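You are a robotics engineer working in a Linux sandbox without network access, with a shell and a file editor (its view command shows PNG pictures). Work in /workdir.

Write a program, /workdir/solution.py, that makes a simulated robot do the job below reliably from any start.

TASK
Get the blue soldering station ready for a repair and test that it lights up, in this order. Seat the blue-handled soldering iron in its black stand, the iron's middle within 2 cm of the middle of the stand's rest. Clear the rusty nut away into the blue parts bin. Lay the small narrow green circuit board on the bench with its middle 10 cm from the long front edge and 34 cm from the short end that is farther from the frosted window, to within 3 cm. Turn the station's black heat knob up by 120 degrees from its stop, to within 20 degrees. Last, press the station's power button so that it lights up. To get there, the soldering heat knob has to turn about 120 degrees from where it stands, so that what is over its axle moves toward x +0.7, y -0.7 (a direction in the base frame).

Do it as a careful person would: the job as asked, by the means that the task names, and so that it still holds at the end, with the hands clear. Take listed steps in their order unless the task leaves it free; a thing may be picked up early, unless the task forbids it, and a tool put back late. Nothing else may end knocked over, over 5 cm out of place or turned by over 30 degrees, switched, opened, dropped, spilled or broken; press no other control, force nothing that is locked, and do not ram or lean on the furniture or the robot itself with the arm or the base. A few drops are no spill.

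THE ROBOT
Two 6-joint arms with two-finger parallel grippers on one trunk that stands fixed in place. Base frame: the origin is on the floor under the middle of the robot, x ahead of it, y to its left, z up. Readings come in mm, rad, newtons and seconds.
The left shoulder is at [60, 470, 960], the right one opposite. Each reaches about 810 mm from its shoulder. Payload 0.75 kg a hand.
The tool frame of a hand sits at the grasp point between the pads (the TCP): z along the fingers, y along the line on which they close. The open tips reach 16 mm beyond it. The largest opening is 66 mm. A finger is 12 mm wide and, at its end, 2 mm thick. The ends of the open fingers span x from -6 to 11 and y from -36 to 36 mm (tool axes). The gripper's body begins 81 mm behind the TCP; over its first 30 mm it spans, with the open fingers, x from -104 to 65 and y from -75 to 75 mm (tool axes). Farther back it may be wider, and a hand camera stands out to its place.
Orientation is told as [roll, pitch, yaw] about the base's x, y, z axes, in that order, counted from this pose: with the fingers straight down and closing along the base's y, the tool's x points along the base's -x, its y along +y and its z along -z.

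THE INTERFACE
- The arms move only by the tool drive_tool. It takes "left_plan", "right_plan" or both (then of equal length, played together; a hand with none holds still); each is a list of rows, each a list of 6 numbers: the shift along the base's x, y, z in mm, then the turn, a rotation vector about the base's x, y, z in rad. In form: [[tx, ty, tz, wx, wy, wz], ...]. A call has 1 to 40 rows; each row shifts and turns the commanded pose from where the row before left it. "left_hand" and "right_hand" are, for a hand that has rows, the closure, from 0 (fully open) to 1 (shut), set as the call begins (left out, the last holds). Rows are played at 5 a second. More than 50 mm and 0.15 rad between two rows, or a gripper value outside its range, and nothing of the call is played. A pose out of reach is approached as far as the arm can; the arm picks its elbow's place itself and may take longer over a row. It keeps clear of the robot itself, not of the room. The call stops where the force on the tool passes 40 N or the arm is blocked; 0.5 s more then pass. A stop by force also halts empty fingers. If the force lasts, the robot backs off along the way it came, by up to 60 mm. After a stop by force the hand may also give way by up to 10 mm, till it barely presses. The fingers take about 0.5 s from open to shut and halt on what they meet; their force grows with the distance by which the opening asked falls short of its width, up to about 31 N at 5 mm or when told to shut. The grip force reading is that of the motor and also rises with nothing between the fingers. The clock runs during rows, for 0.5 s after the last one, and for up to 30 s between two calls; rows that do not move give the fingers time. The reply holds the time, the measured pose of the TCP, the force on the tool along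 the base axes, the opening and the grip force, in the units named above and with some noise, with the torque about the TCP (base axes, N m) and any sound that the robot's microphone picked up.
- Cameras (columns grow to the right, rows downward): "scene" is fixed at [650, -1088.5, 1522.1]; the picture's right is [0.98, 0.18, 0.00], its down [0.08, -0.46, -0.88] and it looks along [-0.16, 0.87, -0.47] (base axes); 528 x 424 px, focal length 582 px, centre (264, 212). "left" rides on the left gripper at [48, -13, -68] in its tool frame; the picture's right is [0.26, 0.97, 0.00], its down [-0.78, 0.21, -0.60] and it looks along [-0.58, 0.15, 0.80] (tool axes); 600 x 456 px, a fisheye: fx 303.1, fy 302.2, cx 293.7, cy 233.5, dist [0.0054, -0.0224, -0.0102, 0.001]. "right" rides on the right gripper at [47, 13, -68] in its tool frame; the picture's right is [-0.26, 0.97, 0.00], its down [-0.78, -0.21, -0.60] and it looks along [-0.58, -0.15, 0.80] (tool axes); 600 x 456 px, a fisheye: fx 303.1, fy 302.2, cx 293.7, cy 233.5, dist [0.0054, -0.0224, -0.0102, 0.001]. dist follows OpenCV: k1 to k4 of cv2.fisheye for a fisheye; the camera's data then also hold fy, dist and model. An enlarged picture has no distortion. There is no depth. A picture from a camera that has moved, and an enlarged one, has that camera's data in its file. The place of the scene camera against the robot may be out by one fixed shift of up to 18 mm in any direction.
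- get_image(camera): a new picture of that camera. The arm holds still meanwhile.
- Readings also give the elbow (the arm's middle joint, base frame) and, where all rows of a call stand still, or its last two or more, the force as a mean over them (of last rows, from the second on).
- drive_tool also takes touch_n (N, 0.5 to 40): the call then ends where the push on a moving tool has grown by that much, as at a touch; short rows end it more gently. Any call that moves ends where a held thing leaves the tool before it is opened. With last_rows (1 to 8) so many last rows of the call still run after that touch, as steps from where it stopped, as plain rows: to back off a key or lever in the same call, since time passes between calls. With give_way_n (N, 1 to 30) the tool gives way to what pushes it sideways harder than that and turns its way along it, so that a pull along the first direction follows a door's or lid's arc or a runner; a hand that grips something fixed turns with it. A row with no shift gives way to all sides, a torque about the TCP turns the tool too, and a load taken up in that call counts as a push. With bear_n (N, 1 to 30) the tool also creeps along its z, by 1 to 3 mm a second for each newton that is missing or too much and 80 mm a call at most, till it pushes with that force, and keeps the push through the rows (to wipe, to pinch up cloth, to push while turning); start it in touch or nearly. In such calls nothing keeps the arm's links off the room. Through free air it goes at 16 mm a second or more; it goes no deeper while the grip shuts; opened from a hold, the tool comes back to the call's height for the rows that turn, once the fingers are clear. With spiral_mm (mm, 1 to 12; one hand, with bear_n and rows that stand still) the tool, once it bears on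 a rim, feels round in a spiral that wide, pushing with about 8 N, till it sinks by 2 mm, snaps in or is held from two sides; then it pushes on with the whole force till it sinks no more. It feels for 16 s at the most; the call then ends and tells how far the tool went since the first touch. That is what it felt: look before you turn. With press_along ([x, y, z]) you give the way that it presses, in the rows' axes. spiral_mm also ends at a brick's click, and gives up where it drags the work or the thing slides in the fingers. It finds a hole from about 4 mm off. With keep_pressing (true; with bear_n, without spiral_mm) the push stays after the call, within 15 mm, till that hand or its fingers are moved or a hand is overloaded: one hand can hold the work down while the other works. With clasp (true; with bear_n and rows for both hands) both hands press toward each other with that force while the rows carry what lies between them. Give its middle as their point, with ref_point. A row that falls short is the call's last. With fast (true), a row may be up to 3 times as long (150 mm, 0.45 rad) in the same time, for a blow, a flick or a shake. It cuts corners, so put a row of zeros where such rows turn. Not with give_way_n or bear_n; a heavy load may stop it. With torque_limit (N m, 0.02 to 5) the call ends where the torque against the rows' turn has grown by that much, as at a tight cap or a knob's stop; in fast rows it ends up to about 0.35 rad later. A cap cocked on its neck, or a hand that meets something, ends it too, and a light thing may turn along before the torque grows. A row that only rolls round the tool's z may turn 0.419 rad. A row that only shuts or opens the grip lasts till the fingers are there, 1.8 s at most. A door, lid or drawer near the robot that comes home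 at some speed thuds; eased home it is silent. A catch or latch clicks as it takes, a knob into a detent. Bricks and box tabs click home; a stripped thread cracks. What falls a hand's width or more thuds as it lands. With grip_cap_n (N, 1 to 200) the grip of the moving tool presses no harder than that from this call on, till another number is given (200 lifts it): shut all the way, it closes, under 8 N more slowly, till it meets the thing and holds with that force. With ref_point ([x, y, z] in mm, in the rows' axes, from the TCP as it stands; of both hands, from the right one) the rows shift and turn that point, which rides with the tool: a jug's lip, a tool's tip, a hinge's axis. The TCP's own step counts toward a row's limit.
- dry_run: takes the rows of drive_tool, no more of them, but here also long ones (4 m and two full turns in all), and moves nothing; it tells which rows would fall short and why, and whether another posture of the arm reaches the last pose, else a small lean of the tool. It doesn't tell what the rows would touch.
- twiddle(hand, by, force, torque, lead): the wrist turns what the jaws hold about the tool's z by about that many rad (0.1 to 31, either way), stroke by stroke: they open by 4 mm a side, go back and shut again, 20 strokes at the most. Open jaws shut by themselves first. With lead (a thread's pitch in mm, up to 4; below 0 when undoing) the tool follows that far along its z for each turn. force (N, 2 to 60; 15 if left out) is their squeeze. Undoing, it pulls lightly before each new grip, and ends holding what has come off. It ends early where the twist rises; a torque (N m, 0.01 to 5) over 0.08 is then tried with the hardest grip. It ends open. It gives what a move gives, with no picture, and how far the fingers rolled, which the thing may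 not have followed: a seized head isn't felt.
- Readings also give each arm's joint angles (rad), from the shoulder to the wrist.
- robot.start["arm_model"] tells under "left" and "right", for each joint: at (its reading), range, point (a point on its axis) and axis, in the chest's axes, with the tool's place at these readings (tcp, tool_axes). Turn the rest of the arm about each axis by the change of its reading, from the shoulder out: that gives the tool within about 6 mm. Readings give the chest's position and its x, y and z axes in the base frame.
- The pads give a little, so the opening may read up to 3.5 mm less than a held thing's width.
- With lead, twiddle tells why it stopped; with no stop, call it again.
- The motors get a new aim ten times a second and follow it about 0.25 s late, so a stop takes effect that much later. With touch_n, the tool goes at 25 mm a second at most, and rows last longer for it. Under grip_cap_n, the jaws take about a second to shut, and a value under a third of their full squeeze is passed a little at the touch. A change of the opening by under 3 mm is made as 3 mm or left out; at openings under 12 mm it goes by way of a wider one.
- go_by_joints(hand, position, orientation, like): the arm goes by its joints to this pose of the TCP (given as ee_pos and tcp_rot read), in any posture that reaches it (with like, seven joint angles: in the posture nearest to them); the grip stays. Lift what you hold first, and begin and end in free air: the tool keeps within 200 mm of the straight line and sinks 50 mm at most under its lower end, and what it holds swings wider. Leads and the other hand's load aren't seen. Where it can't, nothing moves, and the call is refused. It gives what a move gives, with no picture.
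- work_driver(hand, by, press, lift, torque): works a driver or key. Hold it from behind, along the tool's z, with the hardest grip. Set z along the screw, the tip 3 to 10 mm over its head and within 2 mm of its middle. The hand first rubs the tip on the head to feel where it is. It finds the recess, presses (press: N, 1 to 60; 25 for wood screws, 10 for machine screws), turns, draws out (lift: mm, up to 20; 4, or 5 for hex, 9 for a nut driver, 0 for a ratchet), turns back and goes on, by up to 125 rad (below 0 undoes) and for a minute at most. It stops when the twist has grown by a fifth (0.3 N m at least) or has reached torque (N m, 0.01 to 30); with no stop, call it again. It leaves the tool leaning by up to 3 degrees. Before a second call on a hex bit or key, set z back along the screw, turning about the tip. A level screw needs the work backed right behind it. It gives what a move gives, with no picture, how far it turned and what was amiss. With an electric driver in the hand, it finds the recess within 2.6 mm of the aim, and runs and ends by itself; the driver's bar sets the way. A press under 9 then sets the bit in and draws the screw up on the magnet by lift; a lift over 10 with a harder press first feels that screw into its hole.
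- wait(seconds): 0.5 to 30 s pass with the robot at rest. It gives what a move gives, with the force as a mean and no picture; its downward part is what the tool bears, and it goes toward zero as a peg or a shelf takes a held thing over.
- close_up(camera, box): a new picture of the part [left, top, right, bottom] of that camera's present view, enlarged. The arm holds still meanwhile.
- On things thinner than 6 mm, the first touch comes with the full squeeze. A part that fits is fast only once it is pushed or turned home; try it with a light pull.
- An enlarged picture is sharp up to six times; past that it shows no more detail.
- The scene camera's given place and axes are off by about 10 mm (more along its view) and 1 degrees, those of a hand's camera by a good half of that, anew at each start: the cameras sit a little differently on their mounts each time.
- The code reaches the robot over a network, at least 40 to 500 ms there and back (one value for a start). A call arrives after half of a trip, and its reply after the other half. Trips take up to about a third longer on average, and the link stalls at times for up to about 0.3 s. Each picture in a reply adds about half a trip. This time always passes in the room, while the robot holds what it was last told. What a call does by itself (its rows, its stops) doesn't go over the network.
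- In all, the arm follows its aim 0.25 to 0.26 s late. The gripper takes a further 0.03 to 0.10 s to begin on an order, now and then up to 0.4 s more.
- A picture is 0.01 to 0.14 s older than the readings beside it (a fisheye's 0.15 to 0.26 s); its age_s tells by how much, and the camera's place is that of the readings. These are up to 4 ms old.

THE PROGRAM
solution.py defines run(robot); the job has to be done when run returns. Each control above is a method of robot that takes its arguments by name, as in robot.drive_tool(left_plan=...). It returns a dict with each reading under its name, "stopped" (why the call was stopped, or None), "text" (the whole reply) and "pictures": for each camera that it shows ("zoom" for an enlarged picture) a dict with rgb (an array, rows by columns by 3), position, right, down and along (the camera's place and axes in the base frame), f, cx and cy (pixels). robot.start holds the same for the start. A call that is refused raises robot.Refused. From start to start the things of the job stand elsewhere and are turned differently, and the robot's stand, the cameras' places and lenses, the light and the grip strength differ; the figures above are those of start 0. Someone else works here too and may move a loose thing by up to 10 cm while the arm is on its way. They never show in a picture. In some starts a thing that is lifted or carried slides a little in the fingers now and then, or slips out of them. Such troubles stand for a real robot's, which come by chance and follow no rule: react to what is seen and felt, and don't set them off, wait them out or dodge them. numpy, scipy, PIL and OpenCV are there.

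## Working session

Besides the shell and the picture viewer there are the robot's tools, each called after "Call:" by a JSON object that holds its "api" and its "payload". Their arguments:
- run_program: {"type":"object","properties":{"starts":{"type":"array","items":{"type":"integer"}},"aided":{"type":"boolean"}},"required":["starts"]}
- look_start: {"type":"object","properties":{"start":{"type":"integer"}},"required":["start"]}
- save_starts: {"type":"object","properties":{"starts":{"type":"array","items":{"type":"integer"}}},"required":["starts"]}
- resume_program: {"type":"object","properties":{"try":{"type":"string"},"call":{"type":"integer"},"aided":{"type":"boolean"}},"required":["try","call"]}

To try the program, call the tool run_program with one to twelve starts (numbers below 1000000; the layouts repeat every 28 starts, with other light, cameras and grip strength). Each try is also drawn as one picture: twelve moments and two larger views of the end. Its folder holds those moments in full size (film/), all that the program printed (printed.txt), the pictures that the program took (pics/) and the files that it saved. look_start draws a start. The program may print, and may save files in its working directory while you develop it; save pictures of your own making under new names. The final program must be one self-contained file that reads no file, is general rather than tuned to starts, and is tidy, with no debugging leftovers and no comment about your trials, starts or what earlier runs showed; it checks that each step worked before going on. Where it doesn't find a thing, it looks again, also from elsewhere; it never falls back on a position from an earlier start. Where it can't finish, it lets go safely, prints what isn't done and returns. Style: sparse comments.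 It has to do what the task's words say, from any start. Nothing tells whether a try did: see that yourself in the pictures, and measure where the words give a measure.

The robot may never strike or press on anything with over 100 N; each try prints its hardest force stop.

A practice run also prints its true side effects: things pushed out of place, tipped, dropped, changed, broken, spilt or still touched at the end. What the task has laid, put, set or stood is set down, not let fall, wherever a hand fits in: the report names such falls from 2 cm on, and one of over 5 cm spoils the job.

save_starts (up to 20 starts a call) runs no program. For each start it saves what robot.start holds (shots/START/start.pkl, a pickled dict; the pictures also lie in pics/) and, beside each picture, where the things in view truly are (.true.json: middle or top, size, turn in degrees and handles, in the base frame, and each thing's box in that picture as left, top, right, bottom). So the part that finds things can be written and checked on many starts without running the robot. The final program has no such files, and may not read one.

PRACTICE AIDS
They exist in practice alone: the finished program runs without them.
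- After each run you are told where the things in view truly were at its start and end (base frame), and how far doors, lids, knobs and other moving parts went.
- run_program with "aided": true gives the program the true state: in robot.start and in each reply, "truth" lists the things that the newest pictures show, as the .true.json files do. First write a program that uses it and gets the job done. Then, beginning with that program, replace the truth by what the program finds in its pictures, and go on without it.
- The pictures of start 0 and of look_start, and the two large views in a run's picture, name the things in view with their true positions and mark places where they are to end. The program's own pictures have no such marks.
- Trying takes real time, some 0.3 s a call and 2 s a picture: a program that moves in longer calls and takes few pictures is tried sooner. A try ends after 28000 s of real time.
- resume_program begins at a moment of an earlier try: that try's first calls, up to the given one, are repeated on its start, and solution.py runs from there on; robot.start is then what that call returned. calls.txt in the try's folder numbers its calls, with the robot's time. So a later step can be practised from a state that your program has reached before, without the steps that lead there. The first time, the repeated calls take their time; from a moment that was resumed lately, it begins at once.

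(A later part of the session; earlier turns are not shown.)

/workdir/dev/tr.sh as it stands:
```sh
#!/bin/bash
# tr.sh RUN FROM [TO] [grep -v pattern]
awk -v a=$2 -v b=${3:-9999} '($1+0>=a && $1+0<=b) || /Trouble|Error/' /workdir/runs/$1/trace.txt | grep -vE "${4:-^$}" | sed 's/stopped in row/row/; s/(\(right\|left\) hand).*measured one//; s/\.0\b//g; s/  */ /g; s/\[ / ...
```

```bash
cd /workdir; cat src/c_things.py
```

```text
# ---------------------------------------------------------------- finding things

def colours(view):
    red, blue, light = view.red, view.blue, view.light
    bluish = (blue - red > np.where(light < -1, 0.75, 0.52)) & (blue > 0.22) & (light > -2)
    grey = (np.abs(red + 0.1) < 0.2) & (np.abs(blue - 0.18) < 0.27) & ~view.wood & ~bluish
    brown = (red > 0.08) & (blue < 0.2) & (light < -0.55) & (light > -2)
    ground = cv2.morphologyEx(light, cv2.MORPH_OPEN, np.ones((9, 9)))
    return {"glint": grey & (light > ground + 0.4) & (ground < -0.8), "wood": view.wood, "green": (red < -0.3) & (blue < 0.12), "brown": brown,
            "steel": bluish & (blue < 0.26 - 0.7 * red), "navy": bluish & (blue >= 0.26 - 0.7 * red),
            "dark": (grey & (light < -0.6) | (light <= -2)) & ~brown, "pale": grey & (light >= -0.6)}


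def box(x, y, z):
    return np.array(list(itertools.product(x, y, z)), float)


def rod(sections, n=12):
    """A round body along x, from (x, radius) pairs."""
    angles = np.arange(n) * 2 * np.pi / n
    return np.array([(x, r * np.cos(a), r * np.sin(a)) for x, r in sections for a in angles])


def mirrored(corners):
    return [np.array(corners, float) * [1, s, 1] for s in (-1, 1)]


class Shape:
    """Convex parts, each with a score for every colour that may show where it appears."""

    def __init__(self, height, footprint, turns, solids, *layers, sides=1, detail=160, kind=None):
        self.kind = kind or self
        self.height, self.footprint, self.turns, self.sides, self.detail = height, np.array(footprint, float), turns, sides, detail
        self.solids = np.array(solids, float)
        self.scores = [scores for scores, _ in layers]
        self.parts = [(k + 1, part) for k, (_, parts) in enumerate(layers) for part in parts]
        self.corners = np.concatenate([part for _, part in self.parts])
        self.middle = np.array([self.footprint[:2].mean(), 0, 0])
        self.radius = np.linalg.norm(self.corners - self.middle, axis=1).max()
        self.bounds = self.corners.min(0), self.corners.max(0)


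FOREIGN = {"wood": -1, "pale": -1, "green": -1, "brown": -1, "steel": -1, "navy": -1}
V_PLATES = [[(x + t, y, z) for t in (-2, 2) for y, z in ((0, -22), (22, -22), (22, 17), (0, -4))] for x in (-29, 26)]

IRON = Shape(11, (-101, 15, 10), 2, [[(-101, -11, -11), (15, 11, 11)], [(15, -4, -4), (103, 4, 4)]],
             ({**FOREIGN, "steel": 1, "navy": 0, "pale": -0.3},
              [rod([(-101, 5), (-89, 10), (5, 10)]), rod([(5, 10), (11, 11.5), (15, 11.5)])]),
             ({"dark": 1.5, "wood": -1, "steel": -1}, [rod([(-114, 2.5), (-103, 2.5)], 6)]))
STAND = Shape(31, (-46, 104, 35), 2,
              [[(-46, -35, -31), (104, 35, -21)], [(-31, -22, -21), (-27, 22, 18)], [(24, -22, -21), (28, 22, 18)]],
              ({**FOREIGN, "dark": 1, "glint": -2, "steel": 0, "brown": 0}, [box((-46, 104), (-35, 35), (-31, -21))]),
              ({**FOREIGN, "dark": 1, "glint": 8, "wood": -2.5, "pale": -0.3, "steel": 0, "brown": 0}, [half for plate in V_PLATES for half in mirrored(plate)]))
NUT = Shape(6, (-11, 11, 11), 1, [[(-11, -11, -6), (11, 11, 6)]],
            ({**FOREIGN, "brown": 1, "dark": 0.2}, [rod([(-6, 12), (6, 12)], 6)[:, [1, 2, 0]]]), sides=6)
BOARD = Shape(3.5, (-42, 42, 10), 1, [[(-42.5, -10, -3.5), (42.5, 10, 3.5)]],
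              ({**FOREIGN, "green": 1, "pale": 0.3}, [box((-42.5, 42.5), (-10, 10), (1.5, 3.5))]), sides=2)
# How these two may lie after a fall.
NUT_ON_EDGE = Shape(10.5, (-11, 11, 6), 1, [[(-12, -6, -10.5), (12, 6, 10.5)]],
                    ({**FOREIGN, "brown": 1, "dark": 0.5, "pale": 0}, [NUT.corners @ rx(np.pi / 2)]), sides=2, kind=NUT)
BOARD_UPTURNED = Shape(3.5, BOARD.footprint, 1, BOARD.solids,
                       ({**FOREIGN, "brown": 1, "dark": 0.4, "pale": 0}, [box((-42.5, 42.5), (-10, 10), (-3, 0))]), sides=2, kind=BOARD)
BIN = Shape(62, (-117, 117, 75), 2,
            [[(-117, -75, -62), (117, 75, -59)], [(-117, -75, -62), (117, -68, 63)], [(-117, 68, -62), (117, 75, 63)],
             [(-117, -75, -62), (-110, 75, 63)], [(110, -75, -62), (117, 75, 63)]],
            ({**FOREIGN, "navy": 1, "steel": 0.2, "pale": -0.15, "dark": 0.2},
             [box((-113, 113), (-71, 71), (-62, 0)), box((-116, -112), (-75, 75), (0, 63)),
              *mirrored([(x, y, z) for y in (70, 75) for x, z in ((-113, 0), (113, 0), (116, 63), (-116, 63))])]))
DISPLAY = (-10.3, 44.7), (29, 49.6)
CONTROLS = [rod([(-15.5, 10.5), (0, 10.5)], 24) + [0, -26, 0], rod([(-3, 8.3), (0, 8.3)], 24) + [0, 34, 0], box((0, 0), *DISPLAY)]
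STATION = Shape(26, (0, 150, 65), 4, [[(0, -65, -26), (150, 65, 69)], [(-15, -37, -11), (0, -15, 11)]],
                ({**FOREIGN, "steel": 1, "navy": 0, "pale": -0.3}, [box((0, 150), (-65, 65), (-26, 69))]),
                ({**FOREIGN, "pale": 1, "dark": -0.3, "steel": -0.3}, [box((0, 0), (-63, 63), (-24, 67))]),
                ({"dark": 2, "pale": -2, "wood": -2}, CONTROLS))
PANEL = Shape(26, (0, 0, 65), 1, STATION.solids, ({"dark": 1, "brown": 1, "glint": 1, "pale": -1, "wood": -1}, CONTROLS), detail=480)


class Thing:
    def __init__(self, shape, p, R, score=0.0, quality=0.0, seen=0.0):
        self.shape, self.p, self.R = shape, np.asarray(p, float), R
        self.score, self.quality, self.seen = score, quality, seen

    def world(self, X):
        return self.p + np.asarray(X) @ self.R.T

    def held_by(self, p, R):
        return Thing(self.shape, p + R @ self.p, R @ self.R)


def evidence(view, scores):
    return (sum(view.colours[name] * np.float32(score) for name, score in scores.items()) * view.seen).astype(np.float32)


class Cutout:
    """A view's evidence for a shape, redrawn without distortion around the place where it is expected."""

    def __init__(self, view, shape, centre):
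        distance, size = np.linalg.norm(centre - view.p), shape.detail
        z = (centre - view.p) / distance
        x = unit(np.cross(view.R[:, 1], z))
        reach = np.tan(min(np.arcsin(min((1.1 * shape.radius + 15) / distance, 1)), 1.1))
        self.p, self.R, self.f, self.size = view.p, np.c_[x, np.cross(z, x), z], size / 2 / reach, size
        self.weight = (distance / self.f) ** 2 * 200 / max(distance, 120)
        grid = (np.arange(size) - size / 2) / self.f
        px = view.pixel(view.p + np.dstack(np.meshgrid(grid, grid, [1.0])) @ self.R.T).astype(np.float32)
        layers = [evidence(view, scores) for scores in shape.scores] + [view.seen.astype(np.float32)]
        *self.layers, self.seen = [cv2.remap(layer, px, None, cv2.INTER_LINEAR) for layer in layers]

    def draw(self, shape, p, R):
        label = np.zeros((self.size, self.size), np.uint8)
        for layer, part in shape.parts:
            X = (part @ R.T + p - self.p) @ self.R
            px = X[:, :2] / np.maximum(X[:, 2:], 10) * self.f + self.size / 2
            cv2.fillConvexPoly(label, cv2.convexHull((px * 16).astype(np.int32)), layer, shift=4)
        return label

    def score(self, shape, p, R):
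        label = self.draw(shape, p, R)
        return self.weight * sum(layer[label == k + 1].sum() for k, layer in enumerate(self.layers))


def fit(guess, views, moves=None, first_step=8.0):
    """Shift and turn a thing till its outline fits the views. Each move is a shift and a turn, for about 1 mm."""
    shape = guess.shape
    if moves is None:
        spin = 1.5 / shape.radius * UP
        moves = [[*guess.R[:, 0], 0, 0, 0], [*guess.R[:, 1], 0, 0, 0], [*np.cross(guess.R @ shape.middle, spin), *spin]]
    moves = np.array(moves, float)
    cutouts = [Cutout(view, shape, guess.world(shape.middle)) for view in views]
    cutouts = [c for c in cutouts if c.seen[c.draw(shape, guess.p, guess.R) > 0].any()]

    def pose(x):
        return guess.p + x @ moves[:, :3], Rotation.from_rotvec(x @ moves[:, 3:]).as_matrix() @ guess.R

    def score(x):
        return sum(c.score(shape, *pose(x)) for c in cutouts)

    x, step = np.zeros(len(moves)), first_step
    best, ways = score(x), [np.array(w) for w in itertools.product((-1, 0, 1), repeat=len(moves)) if 0 < np.abs(w).sum() < 3]
    for _ in range(40):
        before = best
        for way in ways:
            value = score(x + step * way)
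            if value > best:
                best, x = value, x + step * way
        step /= 1 if best > before else 2
        if step < 0.4:
            break
    if first_step > 2 and np.abs(x).max() > 6:
        # Scores can be compared only where the cutouts are centred on the things.
        return fit(Thing(shape, *pose(x)), views, moves, 2.0)
    shown = [(c, c.seen[c.draw(shape, *pose(x)) > 0]) for c in cutouts]
    area = sum(c.weight * seen.sum() for c, seen in shown)
    return Thing(shape, *pose(x), best, best / (area + 1e-6), max([seen.mean() for _, seen in shown if seen.size], default=0))


def fit_seated(stand, views):
    """Fits of the iron with its handle in one of the stand's Vs, either way round, nose down or tail down."""
    fits = []
    for flip, (ahead, dip) in itertools.product((0, np.pi), ((40, 0.1), (22, -0.3))):
        lying = stand.R @ rz(flip)
        R = lying @ ry(dip)
        lever = ahead * R[:, 0]
        moves = [[*R[:, 0], 0, 0, 0]] + [[*np.cross(axis, lever) / 50, *axis / 50] for axis in (R[:, 1], UP)]
        fits.append(fit(Thing(IRON, stand.p + lying @ [-28, 0, 9] + lever, R), views, moves, 4.0))
    return fits


def settled(iron, views):
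    """The iron refitted with every freedom but its roll."""
    shifts = [[*axis, 0, 0, 0] for axis in iron.R.T]
    return fit(iron, views, shifts + [[*np.cross(axis, 0.9 * iron.R[:, 0]), *axis / 50] for axis in iron.R.T[1:]], 2.0)


def streak(view, iron):
    """How clearly a straight bright line shows where the iron's shaft would be."""
    side = unit(np.cross(iron.R[:, 0], view.p - iron.p))
    X = iron.p + np.arange(22, 76)[:, None, None] * iron.R[:, 0] + np.linspace(-10, 10, 41)[:, None] * side
    rows = cv2.remap(view.light, view.pixel(X).astype(np.float32), None, cv2.INTER_LINEAR)
    rows = rows[view.sample(view.seen, X[:, 10:31]).all(1)]
    if len(rows) < 15:
        return 0.02
    across = np.median(rows, 0)
    return max(across[k] - max(across[k - 8:k].min(), across[k + 1:k + 9].min()) for k in range(12, 29))


def headed(fits, views, old):
    """The best of these fits of the iron, or its reverse if the shaft shows at the other end."""
    best = max(fits, key=lambda iron: iron.score)
    reverse = [iron for iron in fits if iron.R[:, 0] @ best.R[:, 0] < 0 and iron.score > 0.85 * best.score]
    reverse = reverse or [fit(Thing(IRON, best.world(2 * IRON.middle), best.R @ rz(np.pi)), views, first_step=4.0)]
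    habit = 0.05 * old.R[:, 0] if old else np.zeros(3)
    return max(best, max(reverse, key=lambda iron: iron.score),
               key=lambda iron: max(streak(view, iron) for view in views) + 2 * iron.quality + habit @ iron.R[:, 0])


def plan_grid(cell, height):
    axes = [MAP_ORIGIN[i] + np.arange(0, MAP_SIZE[i], cell) for i in (0, 1)]
    return np.dstack(np.meshgrid(*axes, [height]))


def search(shape, views, allowed, height, tries=3):
    """The best fit among the places where the plan view at that height resembles the shape's footprint."""
    cell = 2 if shape.radius < 100 else 4
    X = plan_grid(cell, TOP + height)
    votes = sum(view.sample(evidence(view, shape.scores[0]), X) for view in views)
    plan = (votes / (0.3 + sum(view.sample(view.seen, X) * 1.0 for view in views))).astype(np.float32)
    back, front, side = shape.footprint
    length = (front - back) / 2
    span = np.arange(-(n := int(np.hypot(length, side) + 14) // cell), n + 1) * cell
    yaws, maps = np.arange(0, np.pi, np.pi / 24 if shape.sides < 6 else np.pi), []
    for yaw in yaws:
        local = np.abs(np.dstack(np.meshgrid(span, span)) @ rz(yaw)[:2, :2]) - [length, side]
        inner, ring = local.max(2) <= 0, (local.max(2) > 3) & (local.max(2) < 13)
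        maps.append(cv2.filter2D(plan + 1, -1, inner / inner.sum() - 0.8 * ring / ring.sum()))
    strength, found = np.max(maps, 0) * allowed(X), []
    for _ in range(tries):
        at = np.unravel_index(strength.argmax(), strength.shape)
        if strength[at] < 0.3:
            break
        yaw = yaws[np.argmax([m[at] for m in maps])]
        turned = [rz(yaw + 2 * np.pi * k / shape.turns) for k in range(shape.turns)] + [rz(yaw + np.pi / 6)] * (len(yaws) == 1)
        fits = [fit(Thing(shape, [*(X[at] - R @ shape.middle)[:2], TOP + shape.height], R), views) for R in turned]
        best = max(fits, key=lambda thing: thing.score)
        found.append((best.quality + strength[at], best))
        if found[-1][0] > 1.9:
            break
        strength[np.linalg.norm(X - X[at], axis=2) < length + 10] = 0
    return max(found, key=lambda pair: pair[0], default=(0, None))[1]


def find_bench(views, station):
    """The corner nearest to the robot, and axes along the long front edge, into the depth and up."""
    X = plan_grid(2, TOP)
    wood = np.sum([view.sample(morph(view.wood & view.seen, cv2.MORPH_OPEN, 5), X) for view in views], 0)
    floor = np.sum([view.sample(morph(view.colours["pale"] & view.seen, cv2.MORPH_OPEN, 5), X) for view in views], 0)
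    # The bench's side and its shelf are of wood too, but where they show, some other view sees the floor.
    rim = X[morph((wood > 0) & (floor == 0), cv2.MORPH_OPEN, 9) & morph(floor > 0, cv2.MORPH_DILATE, 7)]
    core = X[morph(wood - 2 * floor >= 3, cv2.MORPH_OPEN, 21)]

    def edge(normal):
        count, bins = np.histogram(rim @ normal, np.percentile(core @ normal, 3) + np.arange(-200, 30, 1.0))
        count = np.convolve(count, np.ones(7), "same")
        return count.max(), bins[count.argmax()] - 1

    if len(core):
        R = max((rz(np.radians(a) - np.pi / 2) @ station.R for a in np.arange(-15, 15, 0.25)),
                key=lambda R: edge(R[:, 0])[0] + edge(R[:, 1])[0])
        (end, u), (front, v) = edge(R[:, 0]), edge(R[:, 1])
        if end > 40 and front > 100:
            return R @ [u, v, TOP], R
    return None


def hidden_by(thing, eye, X):
    """Whether the thing's bounding box lies between the eye and the points X."""
    start, way = (eye - thing.p) @ thing.R, (X - eye) @ thing.R + 1e-9
    ends = np.stack([(bound - start) / way for bound in thing.shape.bounds])
    near, far = ends.min(0).max(-1), ends.max(0).min(-1)
    return (near < far) & (near < 1)


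def distance_to(thing, X, solids=None):
    """Signed distance from the thing's solid boxes, or from the given ones."""
    local = (X - thing.p) @ thing.R
    out = []
    for low, high in thing.shape.solids if solids is None else solids:
        beyond = np.maximum(low - local, local - high)
        out.append(np.linalg.norm(np.maximum(beyond, 0), axis=-1) + np.minimum(beyond.max(-1), 0))
    return np.min(out, 0)


def outline(view, things):
    mask = np.zeros(view.seen.shape, np.uint8)
    for thing in things:
        for _, part in thing.shape.parts:
            px = view.pixel(thing.world(wire(part)))
            if np.abs(px).max() < 1200:
                cv2.fillConvexPoly(mask, cv2.convexHull(px.astype(np.int32)), 1)
    return mask > 0


def without(view, things):
    """The view with these things blanked out."""
    view = copy.copy(view)
    view.seen = view.seen & ~(morph(outline(view, things), cv2.MORPH_DILATE, 13) & ~view.wood)
    return view


def lead_marks(view, things):
    """For each pixel, the angle to the middle of the nearest thin dark line, and that to anything dark or hidden."""
    bright = np.where(view.seen, view.light + np.maximum(view.blue, 0), -3).astype(np.float32)
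    around = cv2.morphologyEx(bright, cv2.MORPH_CLOSE, cv2.getStructuringElement(cv2.MORPH_ELLIPSE, (21, 21)))
    thin = (bright < around - 0.4) & (bright < -0.45) & (view.light < -0.78)
    black = [Thing(PANEL, t.p, t.R) if t.shape is STATION else t for t in things if t.shape.kind in (STAND, NUT, STATION)]
    thin &= view.seen & ~view.colours["green"] & ~view.colours["brown"] & ~morph(outline(view, black), cv2.MORPH_DILATE, 5)
    depth = blur(cv2.distanceTransform(thin.astype(np.uint8), cv2.DIST_L2, 3), 0.8)
    middle = thin & (depth > cv2.dilate(depth, np.ones((5, 5))) - 0.6)
    return [cv2.distanceTransform((~mask).astype(np.uint8), cv2.DIST_L2, 3) / view.camera.f[0] for mask in (middle, thin | (bright < -0.7))]


def joined(X):
    """The points that form long strands, with the short gaps between them filled."""
    links = minimum_spanning_tree(cKDTree(X).sparse_distance_matrix(cKDTree(X), 32)).tocoo()
    label = connected_components(links, directed=False)[1]
    long = np.isin(label, [k for k in np.unique(label) if np.linalg.norm(np.ptp(X[label == k], axis=0)) > 45])
    gaps = long[links.row] & (links.data > 8)
    return np.concatenate([X[long], *np.linspace(X[links.row[gaps]], X[links.col[gaps]], 7)[1:-1]])


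def trace_lead(views, corner, axes, things):
    """Points that look like a thin dark line from several places, like nothing else from any, and explain those lines best."""
    grid = np.stack(np.meshgrid(np.arange(-60, 420, 4.0), np.arange(-80, 420, 4.0), np.arange(2, 150, 4.0)), -1)
    X = (corner + grid.reshape(-1, 3) @ axes.T).astype(np.float32)
    marks = [lead_marks(view, things) for view in views]
    for view, (_, blocked) in zip(views, marks):
        X = X[view.sample(blocked * view.wood, X) * np.linalg.norm(X - view.p, axis=1) < 3.5]
    X = X[np.min([distance_to(thing, X) for thing in things], 0) > 2]
    hits, sight, denied = [], np.zeros(X.shape), False
    for view, (line, blocked) in zip(views, marks):
        reach = np.linalg.norm(X - view.p, axis=1)
        hits.append(np.maximum(0, 1 - ((1 - view.sample(1 - line, X)) * reach / 4.5) ** 2))
        denied |= ~np.any([hidden_by(thing, view.p, X) for thing in things], 0) & (view.sample(blocked, X) * reach > 3.5)
        sight += hits[-1][:, None] * (X - view.p) / reach[:, None]
    votes = np.sum(hits, 0)
    keep = ~denied & (votes > 1.4) & (np.linalg.norm(sight, axis=1) < 0.985 * votes)
    X, votes, wins = X[keep], votes[keep], 0
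    for view, hit in zip(views, np.array(hits)[:, keep] > 0.3):
        best = np.zeros(view.seen.shape, np.float32)
        np.maximum.at(best, tuple(np.rint(view.pixel(X[hit])).astype(int).T[::-1]), votes[hit])
        wins += hit & (votes > view.sample(cv2.dilate(best, np.ones((7, 7))), X) - 0.35)
    return joined(X[wins >= 2]) if np.any(wins >= 2) else X[:0]
```

```bash
cd /workdir; cat src/d_arm.py; cat dev/wrap.py; cat dev/build.sh dev/t.sh dev/ed.py dev/seq.py dev/pics.py
```

```text
# ---------------------------------------------------------------- arms

LOWER, UPPER_LIMIT = np.array([-2.5, -1.5, 0.33, -2.6, 0.25, -2.9]), np.array([2.5, 1.19, 2.7, 2.6, 2.16, 2.9])
OPEN = 66.0


def eased(n):
    t = np.arange(1, n + 1) / n
    return 0.4 * t + 0.6 * t * t * (3 - 2 * t)


def span(first, second):
    """Distance and angle between two poses."""
    return np.linalg.norm(first[0] - second[0]), np.linalg.norm(rotvec(first[1] @ second[1].T))


class Arm:
    """Moves to true poses: it allows for the joints' offsets, found by the camera, and for their friction."""

    def __init__(self, robot, side):
        self.robot, self.side = robot, side
        self.camera = Camera(robot.start["pictures"][side], read_pose(side, robot.start))
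        self.clicks = 0
        self.note(robot.start)
        self.aim, self.adrift, self.closure = self.read, True, 0.0
        self.offset, self.doubt, self.checked_at = np.zeros(6), offset_doubt(side, self.read, 0.06, 8), self.read
        self.load = None

    def note(self, reply):
        self.read = ik(self.side, *read_pose(self.side, reply))
        self.gap, self.squeeze = reply[self.side + "_finger_gap"], reply[self.side + "_finger_force"]
        self.clicks += str(reply.get("heard")).count("click")

    @property
    def q(self):
        return self.read + self.offset

    @property
    def pose(self):
        return fk(self.side, self.q)

    def solve(self, p, R):
        q = ik(self.side, np.asarray(p, float), R)
        return q if q is not None and (q - self.offset > LOWER).all() and (q - self.offset < UPPER_LIMIT).all() else None

    def slack(self, q):
        """By how much each joint stays above its command when it last moved up, and when it last moved down."""
        lever = sum(np.hypot(*(p - SHOULDER[self.side])[:2]) for p in chain(self.side, q)[:3]) / 300
        return np.array([[-2.6, 3.5 * lever - 9.4, 2, -2, -2, -3], [2.6, 8.6 * lever + 10.6, 14, 2, 4, 3]]) / 1000

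    def drive(self, aims, **options):
        """Command these joint angles in turn. Returns why the arm stopped short, or None."""
        poses = [fk(self.side, self.aim)]
        for start, end in zip([self.aim, *aims], aims):
            shift, angle = span(fk(self.side, start), fk(self.side, end))
            poses += [fk(self.side, q) for q in np.linspace(start, end, 2 + int(max(shift / 45, angle / 0.13)))[1:]]
        poses += [poses[-1]] * 2
        rows = [[*map(float, b[0] - a[0]), *map(float, rotvec(b[1] @ a[1].T))] for a, b in zip(poses, poses[1:])]
        for k in range(0, len(rows), 40):
            reply = self.robot.drive_tool(**{self.side + "_plan": rows[k:k + 40], self.side + "_hand": self.closure}, **options)
            self.note(reply)
            if reply["stopped"] or "out of reach" in reply["text"]:
                self.aim, self.adrift = self.read - 0.7 * self.slack(self.read).mean(0), True
                return reply["stopped"] or "out of reach"
        self.aim = aims[-1]
        return None

    def follow(self, path, within=np.inf, tries=4, **options):
        """Go through these true joint angles, and correct till the TCP is within that many mm of the last."""
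        path, stops, bias = np.array(path), 0, np.zeros(6)
        while tries:
            q, lag, aims = self.read, self.read - self.aim, []
            for target in path - self.offset:
                limits = self.slack(target) + bias
                lag, q = np.clip(lag - 8 * (target - q), *limits), target
                aims.append(target - lag)
            stopped = self.drive(aims, **options)
            if stopped:
                # In a stretched arm friction alone can read as too much force, so such a stop earns a few more tries.
                stops += 1
                if stops > 4 or self.read[2] > 0.76 or "passed its limit" not in stopped:
                    return stopped
                path, within = path[np.linalg.norm(path - self.q, axis=1).argmin():], min(within, 4)
                continue
            pinned, error = np.isclose(lag, limits).any(0), span(self.pose, fk(self.side, path[-1]))[0]
            if self.adrift:
                # After a stop the command is not known; the way the arm comes to rest tells it.
                self.aim, self.adrift = self.aim + pinned * (self.read - q), error > 3 or not pinned[1]
            else:
                bias = bias + 0.7 * pinned * (self.read - q)
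            if error < within:
                break
            path, tries = path[-1:], tries - 1
        return None

    def glide(self, start, end, step=25):
        shift, angle = span(fk(self.side, start), fk(self.side, end))
        n = 1 + int(1.3 * max(shift / step, angle / 0.1, np.abs(end - start).max() / 0.13))
        return list(start + eased(n)[:, None] * (end - start))

    def line(self, start, end, step=8):
        """Joint angles along the straight way between two poses, or None if some are out of reach."""
        shift, angle = span(start, end)
        swing = rotvec(end[1] @ start[1].T)
        path = [self.solve(start[0] + t * (end[0] - start[0]), Rotation.from_rotvec(t * swing).as_matrix() @ start[1])
                for t in eased(1 + int(max(shift / step, angle / 0.06)))]
        return None if any(q is None for q in path) else path

    def jump(self, p, R):
        angles = Rotation.from_matrix(R @ DOWN).as_euler("xyz")
        self.robot.go_by_joints(hand=self.side, position=[*map(float, p)], orientation=[*map(float, angles)])
        self.note(self.robot.wait(seconds=0.5))
        self.aim, self.adrift = ik(self.side, np.asarray(p, float), R), False

    def set_gap(self, gap):
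        self.closure = float(np.clip(1 - gap / OPEN, 0, 1))
        self.drive([self.aim] * 3)

    def snap(self):
        return self.robot.get_image(camera=self.side)["pictures"][self.side]["rgb"], self.read, self.gap

    def calibrate(self, shots):
        images = [shot[0] for shot in shots]
        self.camera.learn_tint(images)
        return self.camera.calibrate(images, np.mean([shot[2] for shot in shots]))

    def view(self, shot):
        return View(self.side, self.camera, *shot, self.offset)


def padded(low, high, radius):
    """Balls that fill a box: centres and radii."""
    axes = []
    for a, b in zip(low, high):
        inset = min(radius, (b - a) / 2)
        axes.append(np.linspace(a + inset, b - inset, 1 + int(np.ceil((b - a - 2 * inset) / (1.3 * radius + 2)))))
    return np.array([(*centre, radius) for centre in itertools.product(*axes)])


@functools.lru_cache(maxsize=None)
def hand_balls(side, gap):
    y = 13 if side == "right" else -13
    balls = [padded((-23, -75, -96), (31, 75, -70), 11), [(54, y, -78, 13), (38, y, -85, 12)],
             padded((-112, -24, -135), (-64, 24, -93), 14), padded((-64, -24, -135), (22, 24, -98), 17),
             [(0, 0, z, 32) for z in (-150, -175, -200)]]
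    for z in (15, 12, 8, 3, -3, -10, -18, -27, -37, -48, -60):
        x0, x1, y0, y1 = (np.interp(-z, -FINGER[:, 0], column) for column in FINGER.T[1:])
        slab = padded((x0, y0 + gap / 2, z), (x1, y1 + gap / 2, z), min((y1 - y0) / 2, 7))
        balls += [slab, slab * [1, -1, 1, 1]]
    return np.concatenate(balls)


# ===== practice wrapper (not part of the final program)
import pickle as _pk, time as _time, traceback as _tb
np.set_printoptions(precision=1, suppress=True, linewidth=200)
_WATCH=('soldering iron','iron stand','rusty nut','green circuit board')
class _Proxy:
    def __init__(s, robot): s.r=robot; s.start=robot.start; s.Refused=robot.Refused; s.log=[('start',{},s.strip(robot.start))]
    def strip(s,o):
        o=dict(o); o['pictures']={k:{a:b for a,b in p.items() if a!='rgb'} for k,p in o.get('pictures',{}).items()}; return o
    def __getattr__(s,name):
        def call(**k):
            try: o=getattr(s.r,name)(**k)
            except s.Refused as e:
                s.log.append((name,k,{'refused':str(e)})); print('REFUSED',name,e); raise
            s.log.append((name,k,s.strip(o)))
            if 'truth' in o and name=='get_image': print(len(s.log)-1,'TRUTH',*[f"{t['name'][-12:]} {t.get('centre') or t.get('top')} {t.get('yaw','')} {t.get('foot_top_z','')}" for t in o['truth'] if t['name'] in _WATCH])
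            if o.get('stopped'): print(len(s.log)-1,'STOP',o['stopped'][:200],[o.get(h+'_force') for h in ('left','right')])
            return o
        return call
_P=[None]
def _n(): return len(_P[0].log)-1
def _hook(cls,name,after,before=lambda *a,**k:None):
    f=getattr(cls,name)
    def g(*a,**k):
        b=before(*a,**k); r=f(*a,**k); after(r,b,*a,**k); return r
    setattr(cls,name,g)
_hook(Workplace,'locate',lambda r,b,s,arm,view:print(_n(),'locate',arm.side,r,'jump',arm.pose[0]-b[0],np.degrees(rotvec(arm.pose[1]@b[1].T))),lambda s,arm,view:arm.pose)
def _f(r,b,s,shape,*a):
    t=s.things.get(shape)
    print(_n(),'find',NAMES[shape],r,*(((t.p-s.corner)@s.axes,'yaw %.0f q %.2f seen %.2f'%(np.degrees(np.arctan2(t.R[1,0],t.R[0,0]))+45,t.quality,t.seen)+('' if t.shape is shape else ' FALLEN'),'moved',None if b is None else (t.p-b.p)@s.axes) if t else ()))
_hook(Workplace,'find',_f,lambda s,shape,*a:s.things.get(shape))
def _fo(r,b,s,path,*a,**k):
    print(_n(),'  move',s.side,len(path),'calls',_n()-b,'at',s.pose[0].round(),'err',s.pose[0]-fk(s.side,path[-1])[0],'F',np.round(_P[0].log[-1][2].get(s.side+'_force',0)),'gap %.1f'%s.gap,r or '')
_hook(Arm,'follow',_fo,lambda *a,**k:_n())
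_hook(Arm,'set_gap',lambda r,b,s,gap,**k:print(_n(),'  gap',gap,'->',s.gap,s.squeeze))
def _st(r,b,s,arm,*poses,**k): pass
def _way(name):
    def a(w,b,s,*x,**k):
        if w and not _depth: print(_n(),name,'cost %.1f gap %d'%(w.cost,w.gap),'z',w.R[:,2]@s.axes*10,'x',w.R[:,0]@s.axes*10)
    f=getattr(Job,name)
    def g(s,*x,**k):
        _depth.append(1)
        try: w=f(s,*x,**k)
        finally: _depth.pop()
        a(w,None,s); return w
    setattr(Job,name,g)
_depth=[]
for _name in [n for n in vars(Job) if n.endswith('_way')]: _way(_name)
_hook(Job,'iron_offset',lambda r,b,s,*a:print(_n(),'iron_offset',(s.things[IRON].p-s.things[STAND].p)@s.things[STAND].R,'strayed %.0f'%s.strayed(s.things[STAND]),s.things.get(IRON) and ('q %.2f'%s.things[IRON].quality,'dir',s.things[IRON].R[:,0]@s.things[STAND].R*10)))
_hook(Workplace,'check_load',lambda r,b,s,arm,view:print(_n(),'load',NAMES[b.shape.kind],'was',b.p,'now',arm.load.p,'turn',np.degrees(rotvec(arm.load.R@b.R.T)),'q %.2f'%arm.load.quality,'KEPT' if arm.load is b else ''),lambda s,arm,view:arm.load)
_hook(Job,'pointer',lambda r,b,s,*a:print(_n(),'pointer',r and np.degrees(r)))
_hook(Job,'lit',lambda r,b,s,*a:print(_n(),'lit',r))
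_run=run
def run(robot):
    p=_P[0]=_Proxy(robot); t=_time.time()
    try: _run(p)
    except Exception: print(_tb.format_exc())
    print('calls',len(p.log),'real',round(_time.time()-t),'cpu',round(_time.process_time()))
    _pk.dump(p.log,open('log.pkl','wb'))
_hook(Job,'shows_nut',lambda r,b,s,*a:print(_n(),'shows_nut',r))
for _name in ('make_room','seat_iron','bin_nut','lay_board','turn_knob','switch_on','review','slide','hunt','set_down','move_aside','free_lead','stow','scan','uncover_board'):
    _hook(Job if hasattr(Job,_name) else Workplace,_name,lambda *a,**k:None,lambda *a,_name=_name,**k:print(_n(),'#####',_name,*[NAMES[x] for x in a if isinstance(x,Shape)]))
_hook(Job,'snared',lambda r,b,s,arm:print(_n(),'snared',r,'near %.0f gate %.1f'%(s.near_lead(arm.load.held_by(*arm.pose)),s.snare(*arm.pose,arm.gap+10))))
_hook(Job,'stays',lambda r,b,s,*a:print(_n(),'stays',r))
#!/bin/bash
# build.sh [final]: the practice build sends its chatter to trace.txt
cd /workdir
if [ "$1" = final ]; then cat src/*.py > solution.py; else
{ cat src/*.py; sed 's/\bprint(/_say(/g' dev/wrap.py; cat <<'PY'
def _say(*a):
    with open('trace.txt','a') as f: print(*a,file=f)
PY
} > solution.py; fi
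python3 -c "exec(open('solution.py').read())"
#!/bin/bash
# t.sh RUN FROM TO [exclude]: trace with repeated TRUTH lines left out and only changed things shown
/workdir/dev/tr.sh $1 $2 $3 "${4:-move|locate|gap }" | python3 -c "
import sys,re
last={}
for l in sys.stdin:
    if ' TRUTH ' in l:
        o=[]
        for n,v in re.findall(r'(iron|stand|nut|board) (\[[^\]]*\] *-?\d*)',l):
            if last.get(n)!=v: o.append(n+' '+v)
            last[n]=v
        if o: print(l.split()[0],'T',*o)
    else: print(l.rstrip().replace('array','').replace('True','T'))
"
def sub(f,a,b,n=1):
    f='/workdir/src/'+f if '/' not in f else f
    s=open(f).read(); assert s.count(a)>=1,(f,a); open(f,'w').write(s.replace(a,b,n))
def between(f,a,b,new):
    f='/workdir/src/'+f if '/' not in f else f
    s=open(f).read(); i=s.index(a); j=s.index(b,i+1) if b else len(s); open(f,'w').write(s[:i]+new+s[j:])
import sys,glob,re,pickle,numpy as np
for d in [d for a in sys.argv[1:] for d in sorted(glob.glob(f'/workdir/runs/{a}'),key=lambda d:(d.split('_')[0],int(d.split('start')[1])))]:
    out=[];T={}
    for l in open(d+'/trace.txt'):
        if 'TRUTH' in l:
            for n,v,y in re.findall(r'(iron|stand) \[([^\]]*)\] (-?[\d.]+)',l.replace('iron stand','stand')): T[n]=(np.array(eval(v)),float(y))
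        m=re.search(r'##### (free_lead|bin_nut|lay_board|turn_knob|switch_on|slide iron|set_down|seat_iron)',l)
        if m: out.append({'free_lead':'FL','bin_nut':'|N','lay_board':'|B','turn_knob':'|K','switch_on':'|S','slide iron':'drag','set_down':'sd','seat_iron':'|I'}[m[1]])
        if 'iron_offset' in l:
            m=re.search(r'iron_offset \[([^\]]*)\]',l); b=np.linalg.norm([float(x) for x in m[1].split()]) if m else -1
            if len(T)==2:
                o=T['iron'][0]-T['stand'][0]; yaw=(T['iron'][1]-T['stand'][1])%180-90
                out.append(f'{np.linalg.norm(o):.0f}({b:.0f})z{o[2]:.0f}'+(f'y{yaw:.0f}' if abs(yaw)>5 else ''))
            else: out.append(f'({b:.0f})')
    print(d.split('/')[-1].replace('start',''),*out)
import sys,glob,pickle,os; sys.path.insert(0,'/workdir/dev')
import mont
def pics(run):
    L=pickle.load(open(f'/workdir/runs/{run}/log.pkl','rb')); fs=sorted(f for f in glob.glob(f'/workdir/runs/{run}/pics/*.png') if '/000' not in f)
    return dict(zip([i for i,l in enumerate(L) if i and l[2].get('pictures')],fs)),L
if __name__=='__main__':
    ims=[];lab=[]
    for a in sys.argv[1:]:
        if '_' in a: P,_=pics(a); r=a.split('start')[1]
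        else: k=int(a); k=sorted(P)[k] if k<0 else k; ims.append(P[k]); lab.append(f'{r}:{k}')
    mont.mont(ims,min(len(ims),3) if len(ims)<7 else 4,'/workdir/dev/a.png',float(os.environ.get('SC',0.85 if len(ims)<7 else 0.7)),lab)
```

View /workdir/dev/a.png

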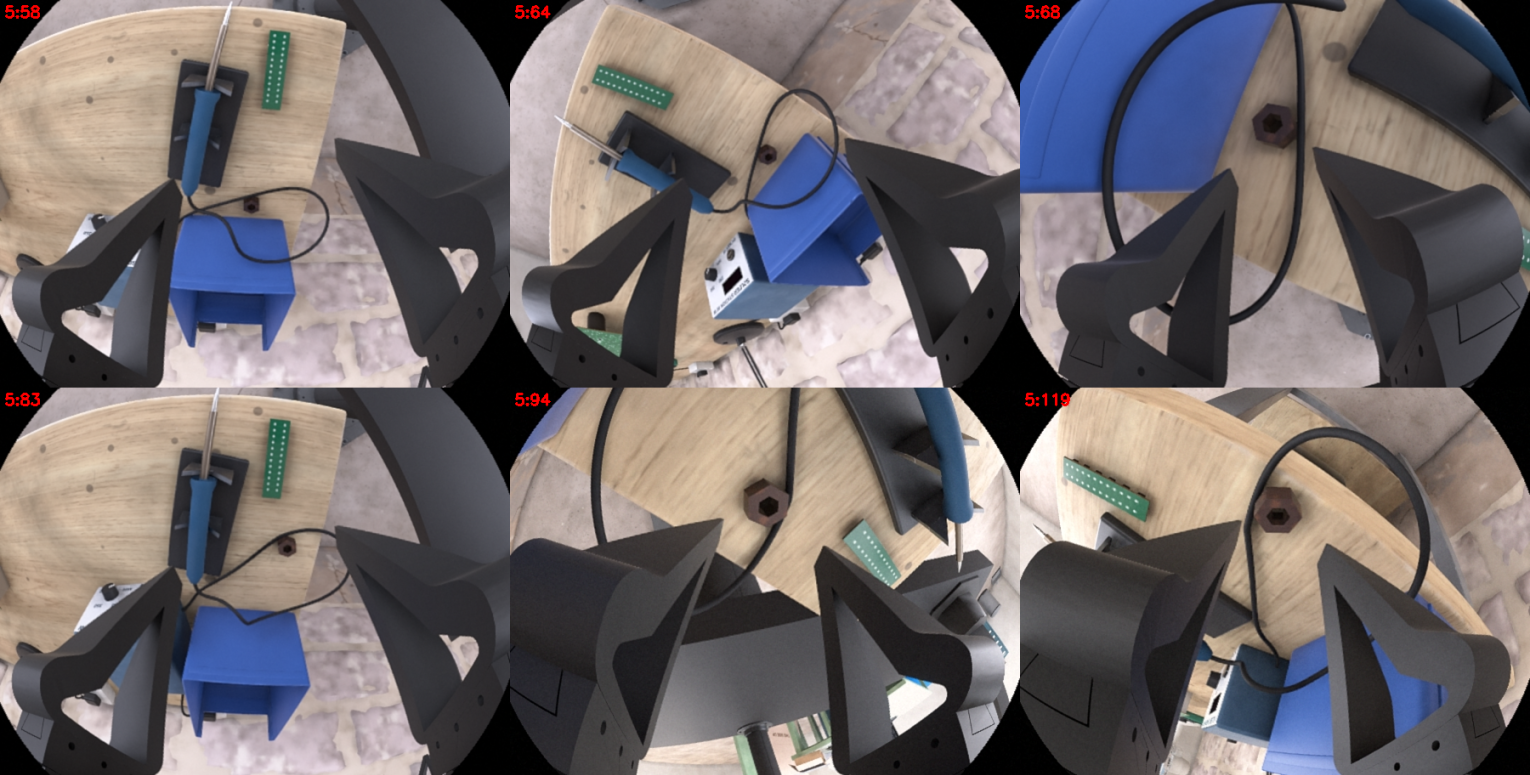

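```bash
cd /workdir; dev/t.sh 021_start5 0 200 | cut -c1-170 | head -120
```

```text
3 T iron [533,-244,911] -45 stand [394,-109,931] -55 nut [449,28,906] -42 board [317,-91,903] 45
19 ##### make_room
19 ##### scan
33 ##### seat_iron
41 T iron [392,-110,980] -145
41 load iron was [6.4 0 5.7] now [8.1 0 4.9] turn [-0 6.9 0 ] q 0.87
41 ##### hunt stand
43 T iron [432,-208,1073] -133
43 load iron was [8.1 0 4.9] now [8.1 0 4.9] turn [0 0 0] q 0.87 KEPT
45 T iron [395,-108,980] -146
45 load iron was [8.1 0 4.9] now [8.1 0 4.9] turn [0 0 0] q 0.87 KEPT
51 ##### scan
54 T iron [385,-115,936] -146
64 iron_offset [-10.8 -0.4 4.6] strayed 1 ('q 0.89','dir',([-9.9,-0.1,-1.2]))
64 ##### uncover_board
64 ##### bin_nut
71 ##### stow
71 snared T near -1 gate 0.6
71 ##### slide
75 ##### review
75 ##### scan
79 T iron [387,-117,938] -141 nut [370,-1,906] -33
89 iron_offset [-10.2 -3.6 4.2] strayed 1 ('q 0.92','dir',([-9.9,-1 ,-1 ]))
97 snared T near -3 gate 0.5
97 ##### stow
97 snared T near -3 gate 0.5
97 ##### slide
100 ##### review
100 ##### scan
105 T iron [387,-117,937] -141 nut [359,25,908] -16
115 iron_offset [-9.7 -3.8 3.6] strayed 1 ('q 0.91','dir',([-9.9,-1.1,-1.2]))
122 snared T near 3 gate 0.3
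122 ##### stow
122 snared T near 3 gate 0.3
122 ##### slide
126 ##### review
126 ##### scan
130 T nut [331,-31,906] -33
140 iron_offset [-9.8 -2.8 5.2] strayed 0 ('q 0.92','dir',([-9.9,-0.7,-0.9]))
147 snared False near 49 gate 0
152 T nut [594,89,1061] -20
152 load nut was [5.4 0 9.9] now [4.4 0 9.9] turn [-0 0 -0] q 0.49
152 stays T
159 T nut [591,91,910] -22
159 shows_nut T
163 ##### review
163 ##### scan
177 iron_offset [-10.7 -3 4 ] strayed 1 ('q 0.92','dir',([-9.9,-1 ,-1 ]))
177 ##### lay_board
184 snared False near 80 gate 0
186 T board [540,-257,934] 46
186 load cboard was [-16.5 0.1 13.4] now [-17.9 0.1 13.5] turn [0 0.6 0 ] q 0.89
191 ##### review
191 ##### scan
194 T board [538,-257,903] 45
calls 268 real 758 cpu 62
```

```bash
cd /workdir; dev/t.sh 021_start11 0 400 'locate|  move|gap .* ->' | cut -c1-190 | head -150; cat dev/sets.py; cat dev/p5.py; cat dev/tr.sh
```

```text
3 T iron [589,-178,911] -45 stand [507,-32,931] 132 nut [392,37,906] -133 board [346,-73,903] 45
11 find bin T [74.9 399.3 62 ] yaw 92 q 0.96 seen 1.00 moved None
11 find stand T [160.1 193 31 ] yaw -92 q 1.01 seen 1.00 moved None
11 find iron T [319.9 145.2 11 ] yaw 1 q 0.75 seen 1.00 moved None
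11 find nut T [29.8 160.5 6 ] yaw 26 q 0.58 seen 1.00 moved None
11 find cboard T [73.5 49.6 3.5] yaw 90 q 0.90 seen 1.00 moved None
19 ##### make_room
19 ##### scan
33 find bin T [76.4 399.4 62 ] yaw 91 q 0.95 seen 1.00 moved [1.5 0 0 ]
33 find stand T [160.1 193 31 ] yaw -92 q 0.97 seen 1.00 moved [0 0 0]
33 find iron T [320.4 144.7 11 ] yaw 1 q 0.75 seen 1.00 moved [0.5 -0.4 0 ]
33 find nut T [29.8 160.5 6 ] yaw 180 q 0.54 seen 1.00 moved [0 0 0]
33 find cboard T [73.5 49.1 3.5] yaw 90 q 0.90 seen 1.00 moved [-0 -0.5 0 ]
33 stand_way cost 5.2 gap 26 z [0.1 3.1 -9.5] x [10 -0.4 0 ]
36 find stand T [160.9 193 31 ] yaw -90 q 0.88 seen 0.96 moved [0.8 -0 0 ]
39 ##### slide
43 ##### review
43 ##### scan
46 T iron [590,-178,911] -45 stand [492,-53,931] 128
56 find bin T [76.4 399.4 62 ] yaw 91 q 0.96 seen 1.00 moved [0 0 0]
56 find stand T [163.7 168 31 ] yaw -96 q 1.00 seen 1.00 moved [-5.9 4.8 -6.1]
56 find iron T [320.4 145.2 11 ] yaw 1 q 0.77 seen 1.00 moved [-0 0.5 0 ]
56 find nut T [29.9 161 6 ] yaw 180 q 0.57 seen 1.00 moved [0 0.5 0 ]
56 find cboard T [74 49.6 3.5] yaw 90 q 0.90 seen 1.00 moved [0.5 0.5 0 ]
56 iron_offset [6 158.2 -20 ] strayed 25 ('q 0.77','dir',([-1.2,9.9,0 ]))
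56 ##### seat_iron
56 iron_way cost 6.4 gap 50 z [-2.1 2.5 -9.4] x [9.8 0.6 -2 ]
59 find iron T [318.9 144.8 11 ] yaw -0 q 0.76 seen 1.00 moved [-1.5 -0.5 0 ]
62 seat_way cost 2.4 gap 36 z [-0.5 3.1 -9.5] x [-1.1 -9.5 -3 ]
64 T iron [492,-55,976] -141
64 load iron was [13.7 0.1 9 ] now [16.8 0.1 8.7] turn [-0 1.1 -0 ] q 0.82
64 ##### hunt stand
66 T iron [496,-180,1060] -131
66 load iron was [16.8 0.1 8.7] now [15.2 0.1 9.1] turn [-0 -1.1 0 ] q 0.84
66 find stand T [162.7 167.6 31 ] yaw -96 q 1.01 seen 1.00 moved [-1 -0.4 0 ]
66 seat_way cost 2.9 gap 36 z [-0.5 3.1 -9.5] x [-1.1 -9.5 -3 ]
68 T iron [489,-54,977] -141
68 load iron was [15.2 0.1 9.1] now [15.2 0.1 9.1] turn [0 0 0] q 0.84 KEPT
69 STOP row 5 [[0.4,-0.9,-0.2],[-9.3,-8.9,-4.9]]
75 ##### scan
78 T iron [492,-64,946] -125 stand [491,-54,931] 128
88 find bin T [76.4 399.4 62 ] yaw 91 q 0.95 seen 1.00 moved [0 0 0]
88 find stand T [163.7 166 31 ] yaw -96 q 0.78 seen 0.81 moved [1.1 -1.6 0 ]
88 find iron T [171.2 158.1 44.5] yaw -80 q 0.85 seen 0.98 moved [10.2 2 4.5]
88 find nut T [29.9 161 6 ] yaw 183 q 0.58 seen 1.00 moved [0 0 0]
88 find cboard T [73.5 49.1 3.5] yaw 90 q 0.90 seen 1.00 moved [-0.5 -0.5 0 ]
88 iron_offset [7 8.3 13.5] strayed 27 ('q 0.85','dir',([9.6,2.8,0.5]))
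88 iron_way cost 7.8 gap 50 z [-2.3 3.3 -9.1] x [0.8 -9.3 -3.5]
91 find iron T [173.1 153.6 50.5] yaw -81 q 0.81 seen 0.96 moved [1.9 -4.5 6.1]
91 iron_way cost 19.6 gap 35 z [1.6 2 -9.7] x [2.4 -9.6 -1.5]
94 find iron T [171.8 156.3 45.2] yaw -83 q 0.80 seen 1.00 moved [-1.3 2.7 -5.4]
99 ##### free_lead
100 seat_way cost 6.8 gap 36 z [1.2 3.6 -9.2] x [-0.8 -9.2 -3.7]
102 T iron [491,-55,981] -141 stand [490,-55,931] 128
102 load iron was [13.6 -0.1 2.2] now [13.4 -0.1 3.4] turn [0 -5.2 0 ] q 0.81
102 ##### hunt stand
104 T iron [498,-179,1069] -129
104 load iron was [13.4 -0.1 3.4] now [13.4 -0.1 3.4] turn [0 0 0] q 0.81 KEPT
104 find stand T [164.5 163.9 31 ] yaw -97 q 0.90 seen 0.84 moved [0.8 -2.1 0 ]
104 seat_way cost 4 gap 36 z [1.4 4.1 -9 ] x [-1 -9 -4.2]
106 T iron [488,-56,983] -143
106 load iron was [13.4 -0.1 3.4] now [13.4 -0.1 3.4] turn [0 0 0] q 0.81 KEPT
112 ##### scan
115 T iron [486,-66,942] -130 stand [488,-58,931] 128
125 find bin T [76.4 399.9 62 ] yaw 91 q 0.96 seen 1.00 moved [-0 0.5 0 ]
125 find stand T [158.4 103.3 31 ] yaw 84 q 0.77 seen 0.83 moved [-6.1 -60.6 0 ]
125 find iron T [169.5 152.2 41.3] yaw -84 q 0.85 seen 1.00 moved [6.9 0.1 3.9]
125 find nut T [29.9 161 6 ] yaw 183 q 0.59 seen 1.00 moved [0 0 0]
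125 find cboard T [74 49.1 3.5] yaw 90 q 0.90 seen 1.00 moved [0.5 -0 0 ]
125 iron_offset [49.7 -6.3 10.3] strayed 90 ('q 0.85','dir',([-9.8,-2.1,-0.5]))
125 iron_way cost 5.7 gap 50 z [0.6 2.6 -9.6] x [1.2 -9.6 -2.6]
128 find iron T [172.9 169.7 11 ] yaw -87 q 0.91 seen 1.00 moved [3.4 17.5 -30.3]
128 iron_way cost 95.6 gap 50 z [-1 4 -9.1] x [0.1 -9.1 -4.1]
130 find iron T [177.4 182.4 11 ] yaw -76 q 0.88 seen 0.95 moved [4.6 12.7 0 ]
136 ##### hunt iron
138 T iron [511,-69,930] -97 stand [497,-47,931] 135
138 find iron T [192.2 157.7 47 ] yaw -55 q 0.88 seen 0.87 moved [14.7 -24.7 36 ]
138 iron_way cost 10 gap 35 z [0.5 3 -9.5] x [5.9 -7.7 -2.2]
141 find iron T [188.5 180.8 11 ] yaw -58 q 0.97 seen 0.96 moved [-3.6 23.1 -36 ]
141 iron_way cost 97.8 gap 50 z [-1.5 3.9 -9.1] x [5.1 -7.6 -4.1]
144 find iron T [190 159.7 39.5] yaw -59 q 0.80 seen 0.73 moved [1.4 -21.1 28.5]
144 iron_way cost 10.5 gap 50 z [-3 2.9 -9.1] x [4.5 -8 -4 ]
146 find iron T [191.7 157.5 44.9] yaw -56 q 0.80 seen 0.82 moved [1.8 -2.2 5.4]
146 iron_way cost 10.1 gap 35 z [-0.3 3 -9.5] x [5.7 -7.8 -2.6]
149 find iron T [187.4 179.9 11 ] yaw -57 q 0.96 seen 0.96 moved [-4.3 22.5 -33.9]
149 iron_way cost 98.1 gap 50 z [-2.2 3.4 -9.1] x [5 -7.6 -4.1]
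152 find iron T [190.9 157.3 42.1] yaw -57 q 0.76 seen 0.77 moved [3.5 -22.6 31.1]
152 iron_way cost 10.4 gap 35 z [-1.3 3.2 -9.4] x [5.3 -7.8 -3.3]
156 T iron [511,-70,930] -97
156 find iron T [186.5 179.5 11 ] yaw -56 q 0.94 seen 0.96 moved [-4.4 22.2 -31.1]
calls 158 real 456 cpu 42
import sys,glob,pickle,os,copy; sys.path.insert(0,'/workdir/dev')
import numpy as np,cv2,mont
exec(''.join(open(f).read() for f in sorted(glob.glob('/workdir/src/*.py'))))
exec('def overlay'+open('/workdir/dev/prep.py').read().split('def overlay')[1])
np.set_printoptions(precision=1,suppress=True,linewidth=200)
class Set:
    def __init__(s,run):
        s.run=run; s.D=pickle.load(open(f'/workdir/dev/sets/{run}.pkl','rb')); s.corner,s.axes=s.D['corner'],s.D['axes']; s.cams={}
        for side,d in s.D['cams'].items():
            c=Camera.__new__(Camera); vars(c).update(d); s.cams[side]=c
        s.keys=sorted(s.D['views'])
    def view(s,k):
        d=s.D['views'][k]; return View(d['side'],s.cams[d['side']],d['image'],d['q'],d['gap'],d['offset'])
    def things(s,k): return {globals()[n]:Thing(globals()[n],p,R) for n,(p,R) in s.D['views'][k]['things'].items()}
    def truth(s,k,name):
        return next((t for t in s.D['views'][k]['truth'] or [] if t['name']==name),None)
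def sets(*pats):
    for p in pats or ['*']:
        for f in sorted(glob.glob(f'/workdir/dev/sets/{p}.pkl')): yield Set(os.path.basename(f)[:-4])
exec(open('/workdir/dev/sets.py').read())
import time
class Rb: start=pickle.load(open('/workdir/shots/0/start.pkl','rb'))
def c(w,j): return '  -' if w is None else '%3.0f t%2.0f g%d s%.1f'%(w.cost,np.degrees(np.arccos(-w.R[2,2])),w.gap,j.snare(w.p,w.R,w.gap))
for S in sets(*sys.argv[1:]):
    j=Job(Rb); j.corner,j.axes=S.corner,S.axes
    for a in (j.left,j.right): a.read=ik(a.side,np.array([350,-200 if a is j.right else 200,1100.]),hand_rot(0))
    ks=S.keys[-6:]; V=[S.view(k) for k in ks]; j.things=S.things(ks[-1]); t=time.time()
    X=trace_lead(V,S.corner,S.axes,list(j.things.values())); j.lead=cKDTree(X)
    N,B=j.things[NUT],j.things[BOARD]; w=j.nut_way(j.left,N)
    out=f'{S.run} nut near {j.near_lead(N):.0f} L {c(w,j)} R {c(j.nut_way(j.right,N),j)} | board near {j.near_lead(B):.0f} {c(j.board_way(B),j)}'
    if w: j.left.load=Thing(NUT,(N.p-w.p)@w.R,w.R.T@N.R); out+=' | bin '+c(j.bin_way(j.left.load),j); j.left.load=None
    try: out+=' | knob %.0f'%j.stroke_way(HEAT).cost
    except Trouble: out+=' | knob -'
    print(out,'press',c(j.press_way(),j),'iron',c(j.iron_way(j.things[IRON]),j) if setattr(j,'nose',j.things[IRON].R[:,0]) is None else 0,'%.0fs'%(time.time()-t),flush=True)
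#!/bin/bash
# tr.sh RUN FROM [TO] [grep -v pattern]
awk -v a=$2 -v b=${3:-9999} '($1+0>=a && $1+0<=b) || /Trouble|Error/' /workdir/runs/$1/trace.txt | grep -vE "${4:-^$}" | sed 's/stopped in row/row/; s/(\(right\|left\) hand).*measured one//; s/\.0\b//g; s/  */ /g; s/\[ /[/g; s/ldering //; s/iron stand/stand/; s/rusty //; s/ircuit //; s/, /,/g; s/\([0-9]\)\.\([] ]\)/\1\2/g; s/\(\.[0-9]\)[0-9]\{3,\}/\1/g; s/ calls 1 / /; s/ jump//; s/ right / R /; s/ left / L /' | cut -c1-150
```

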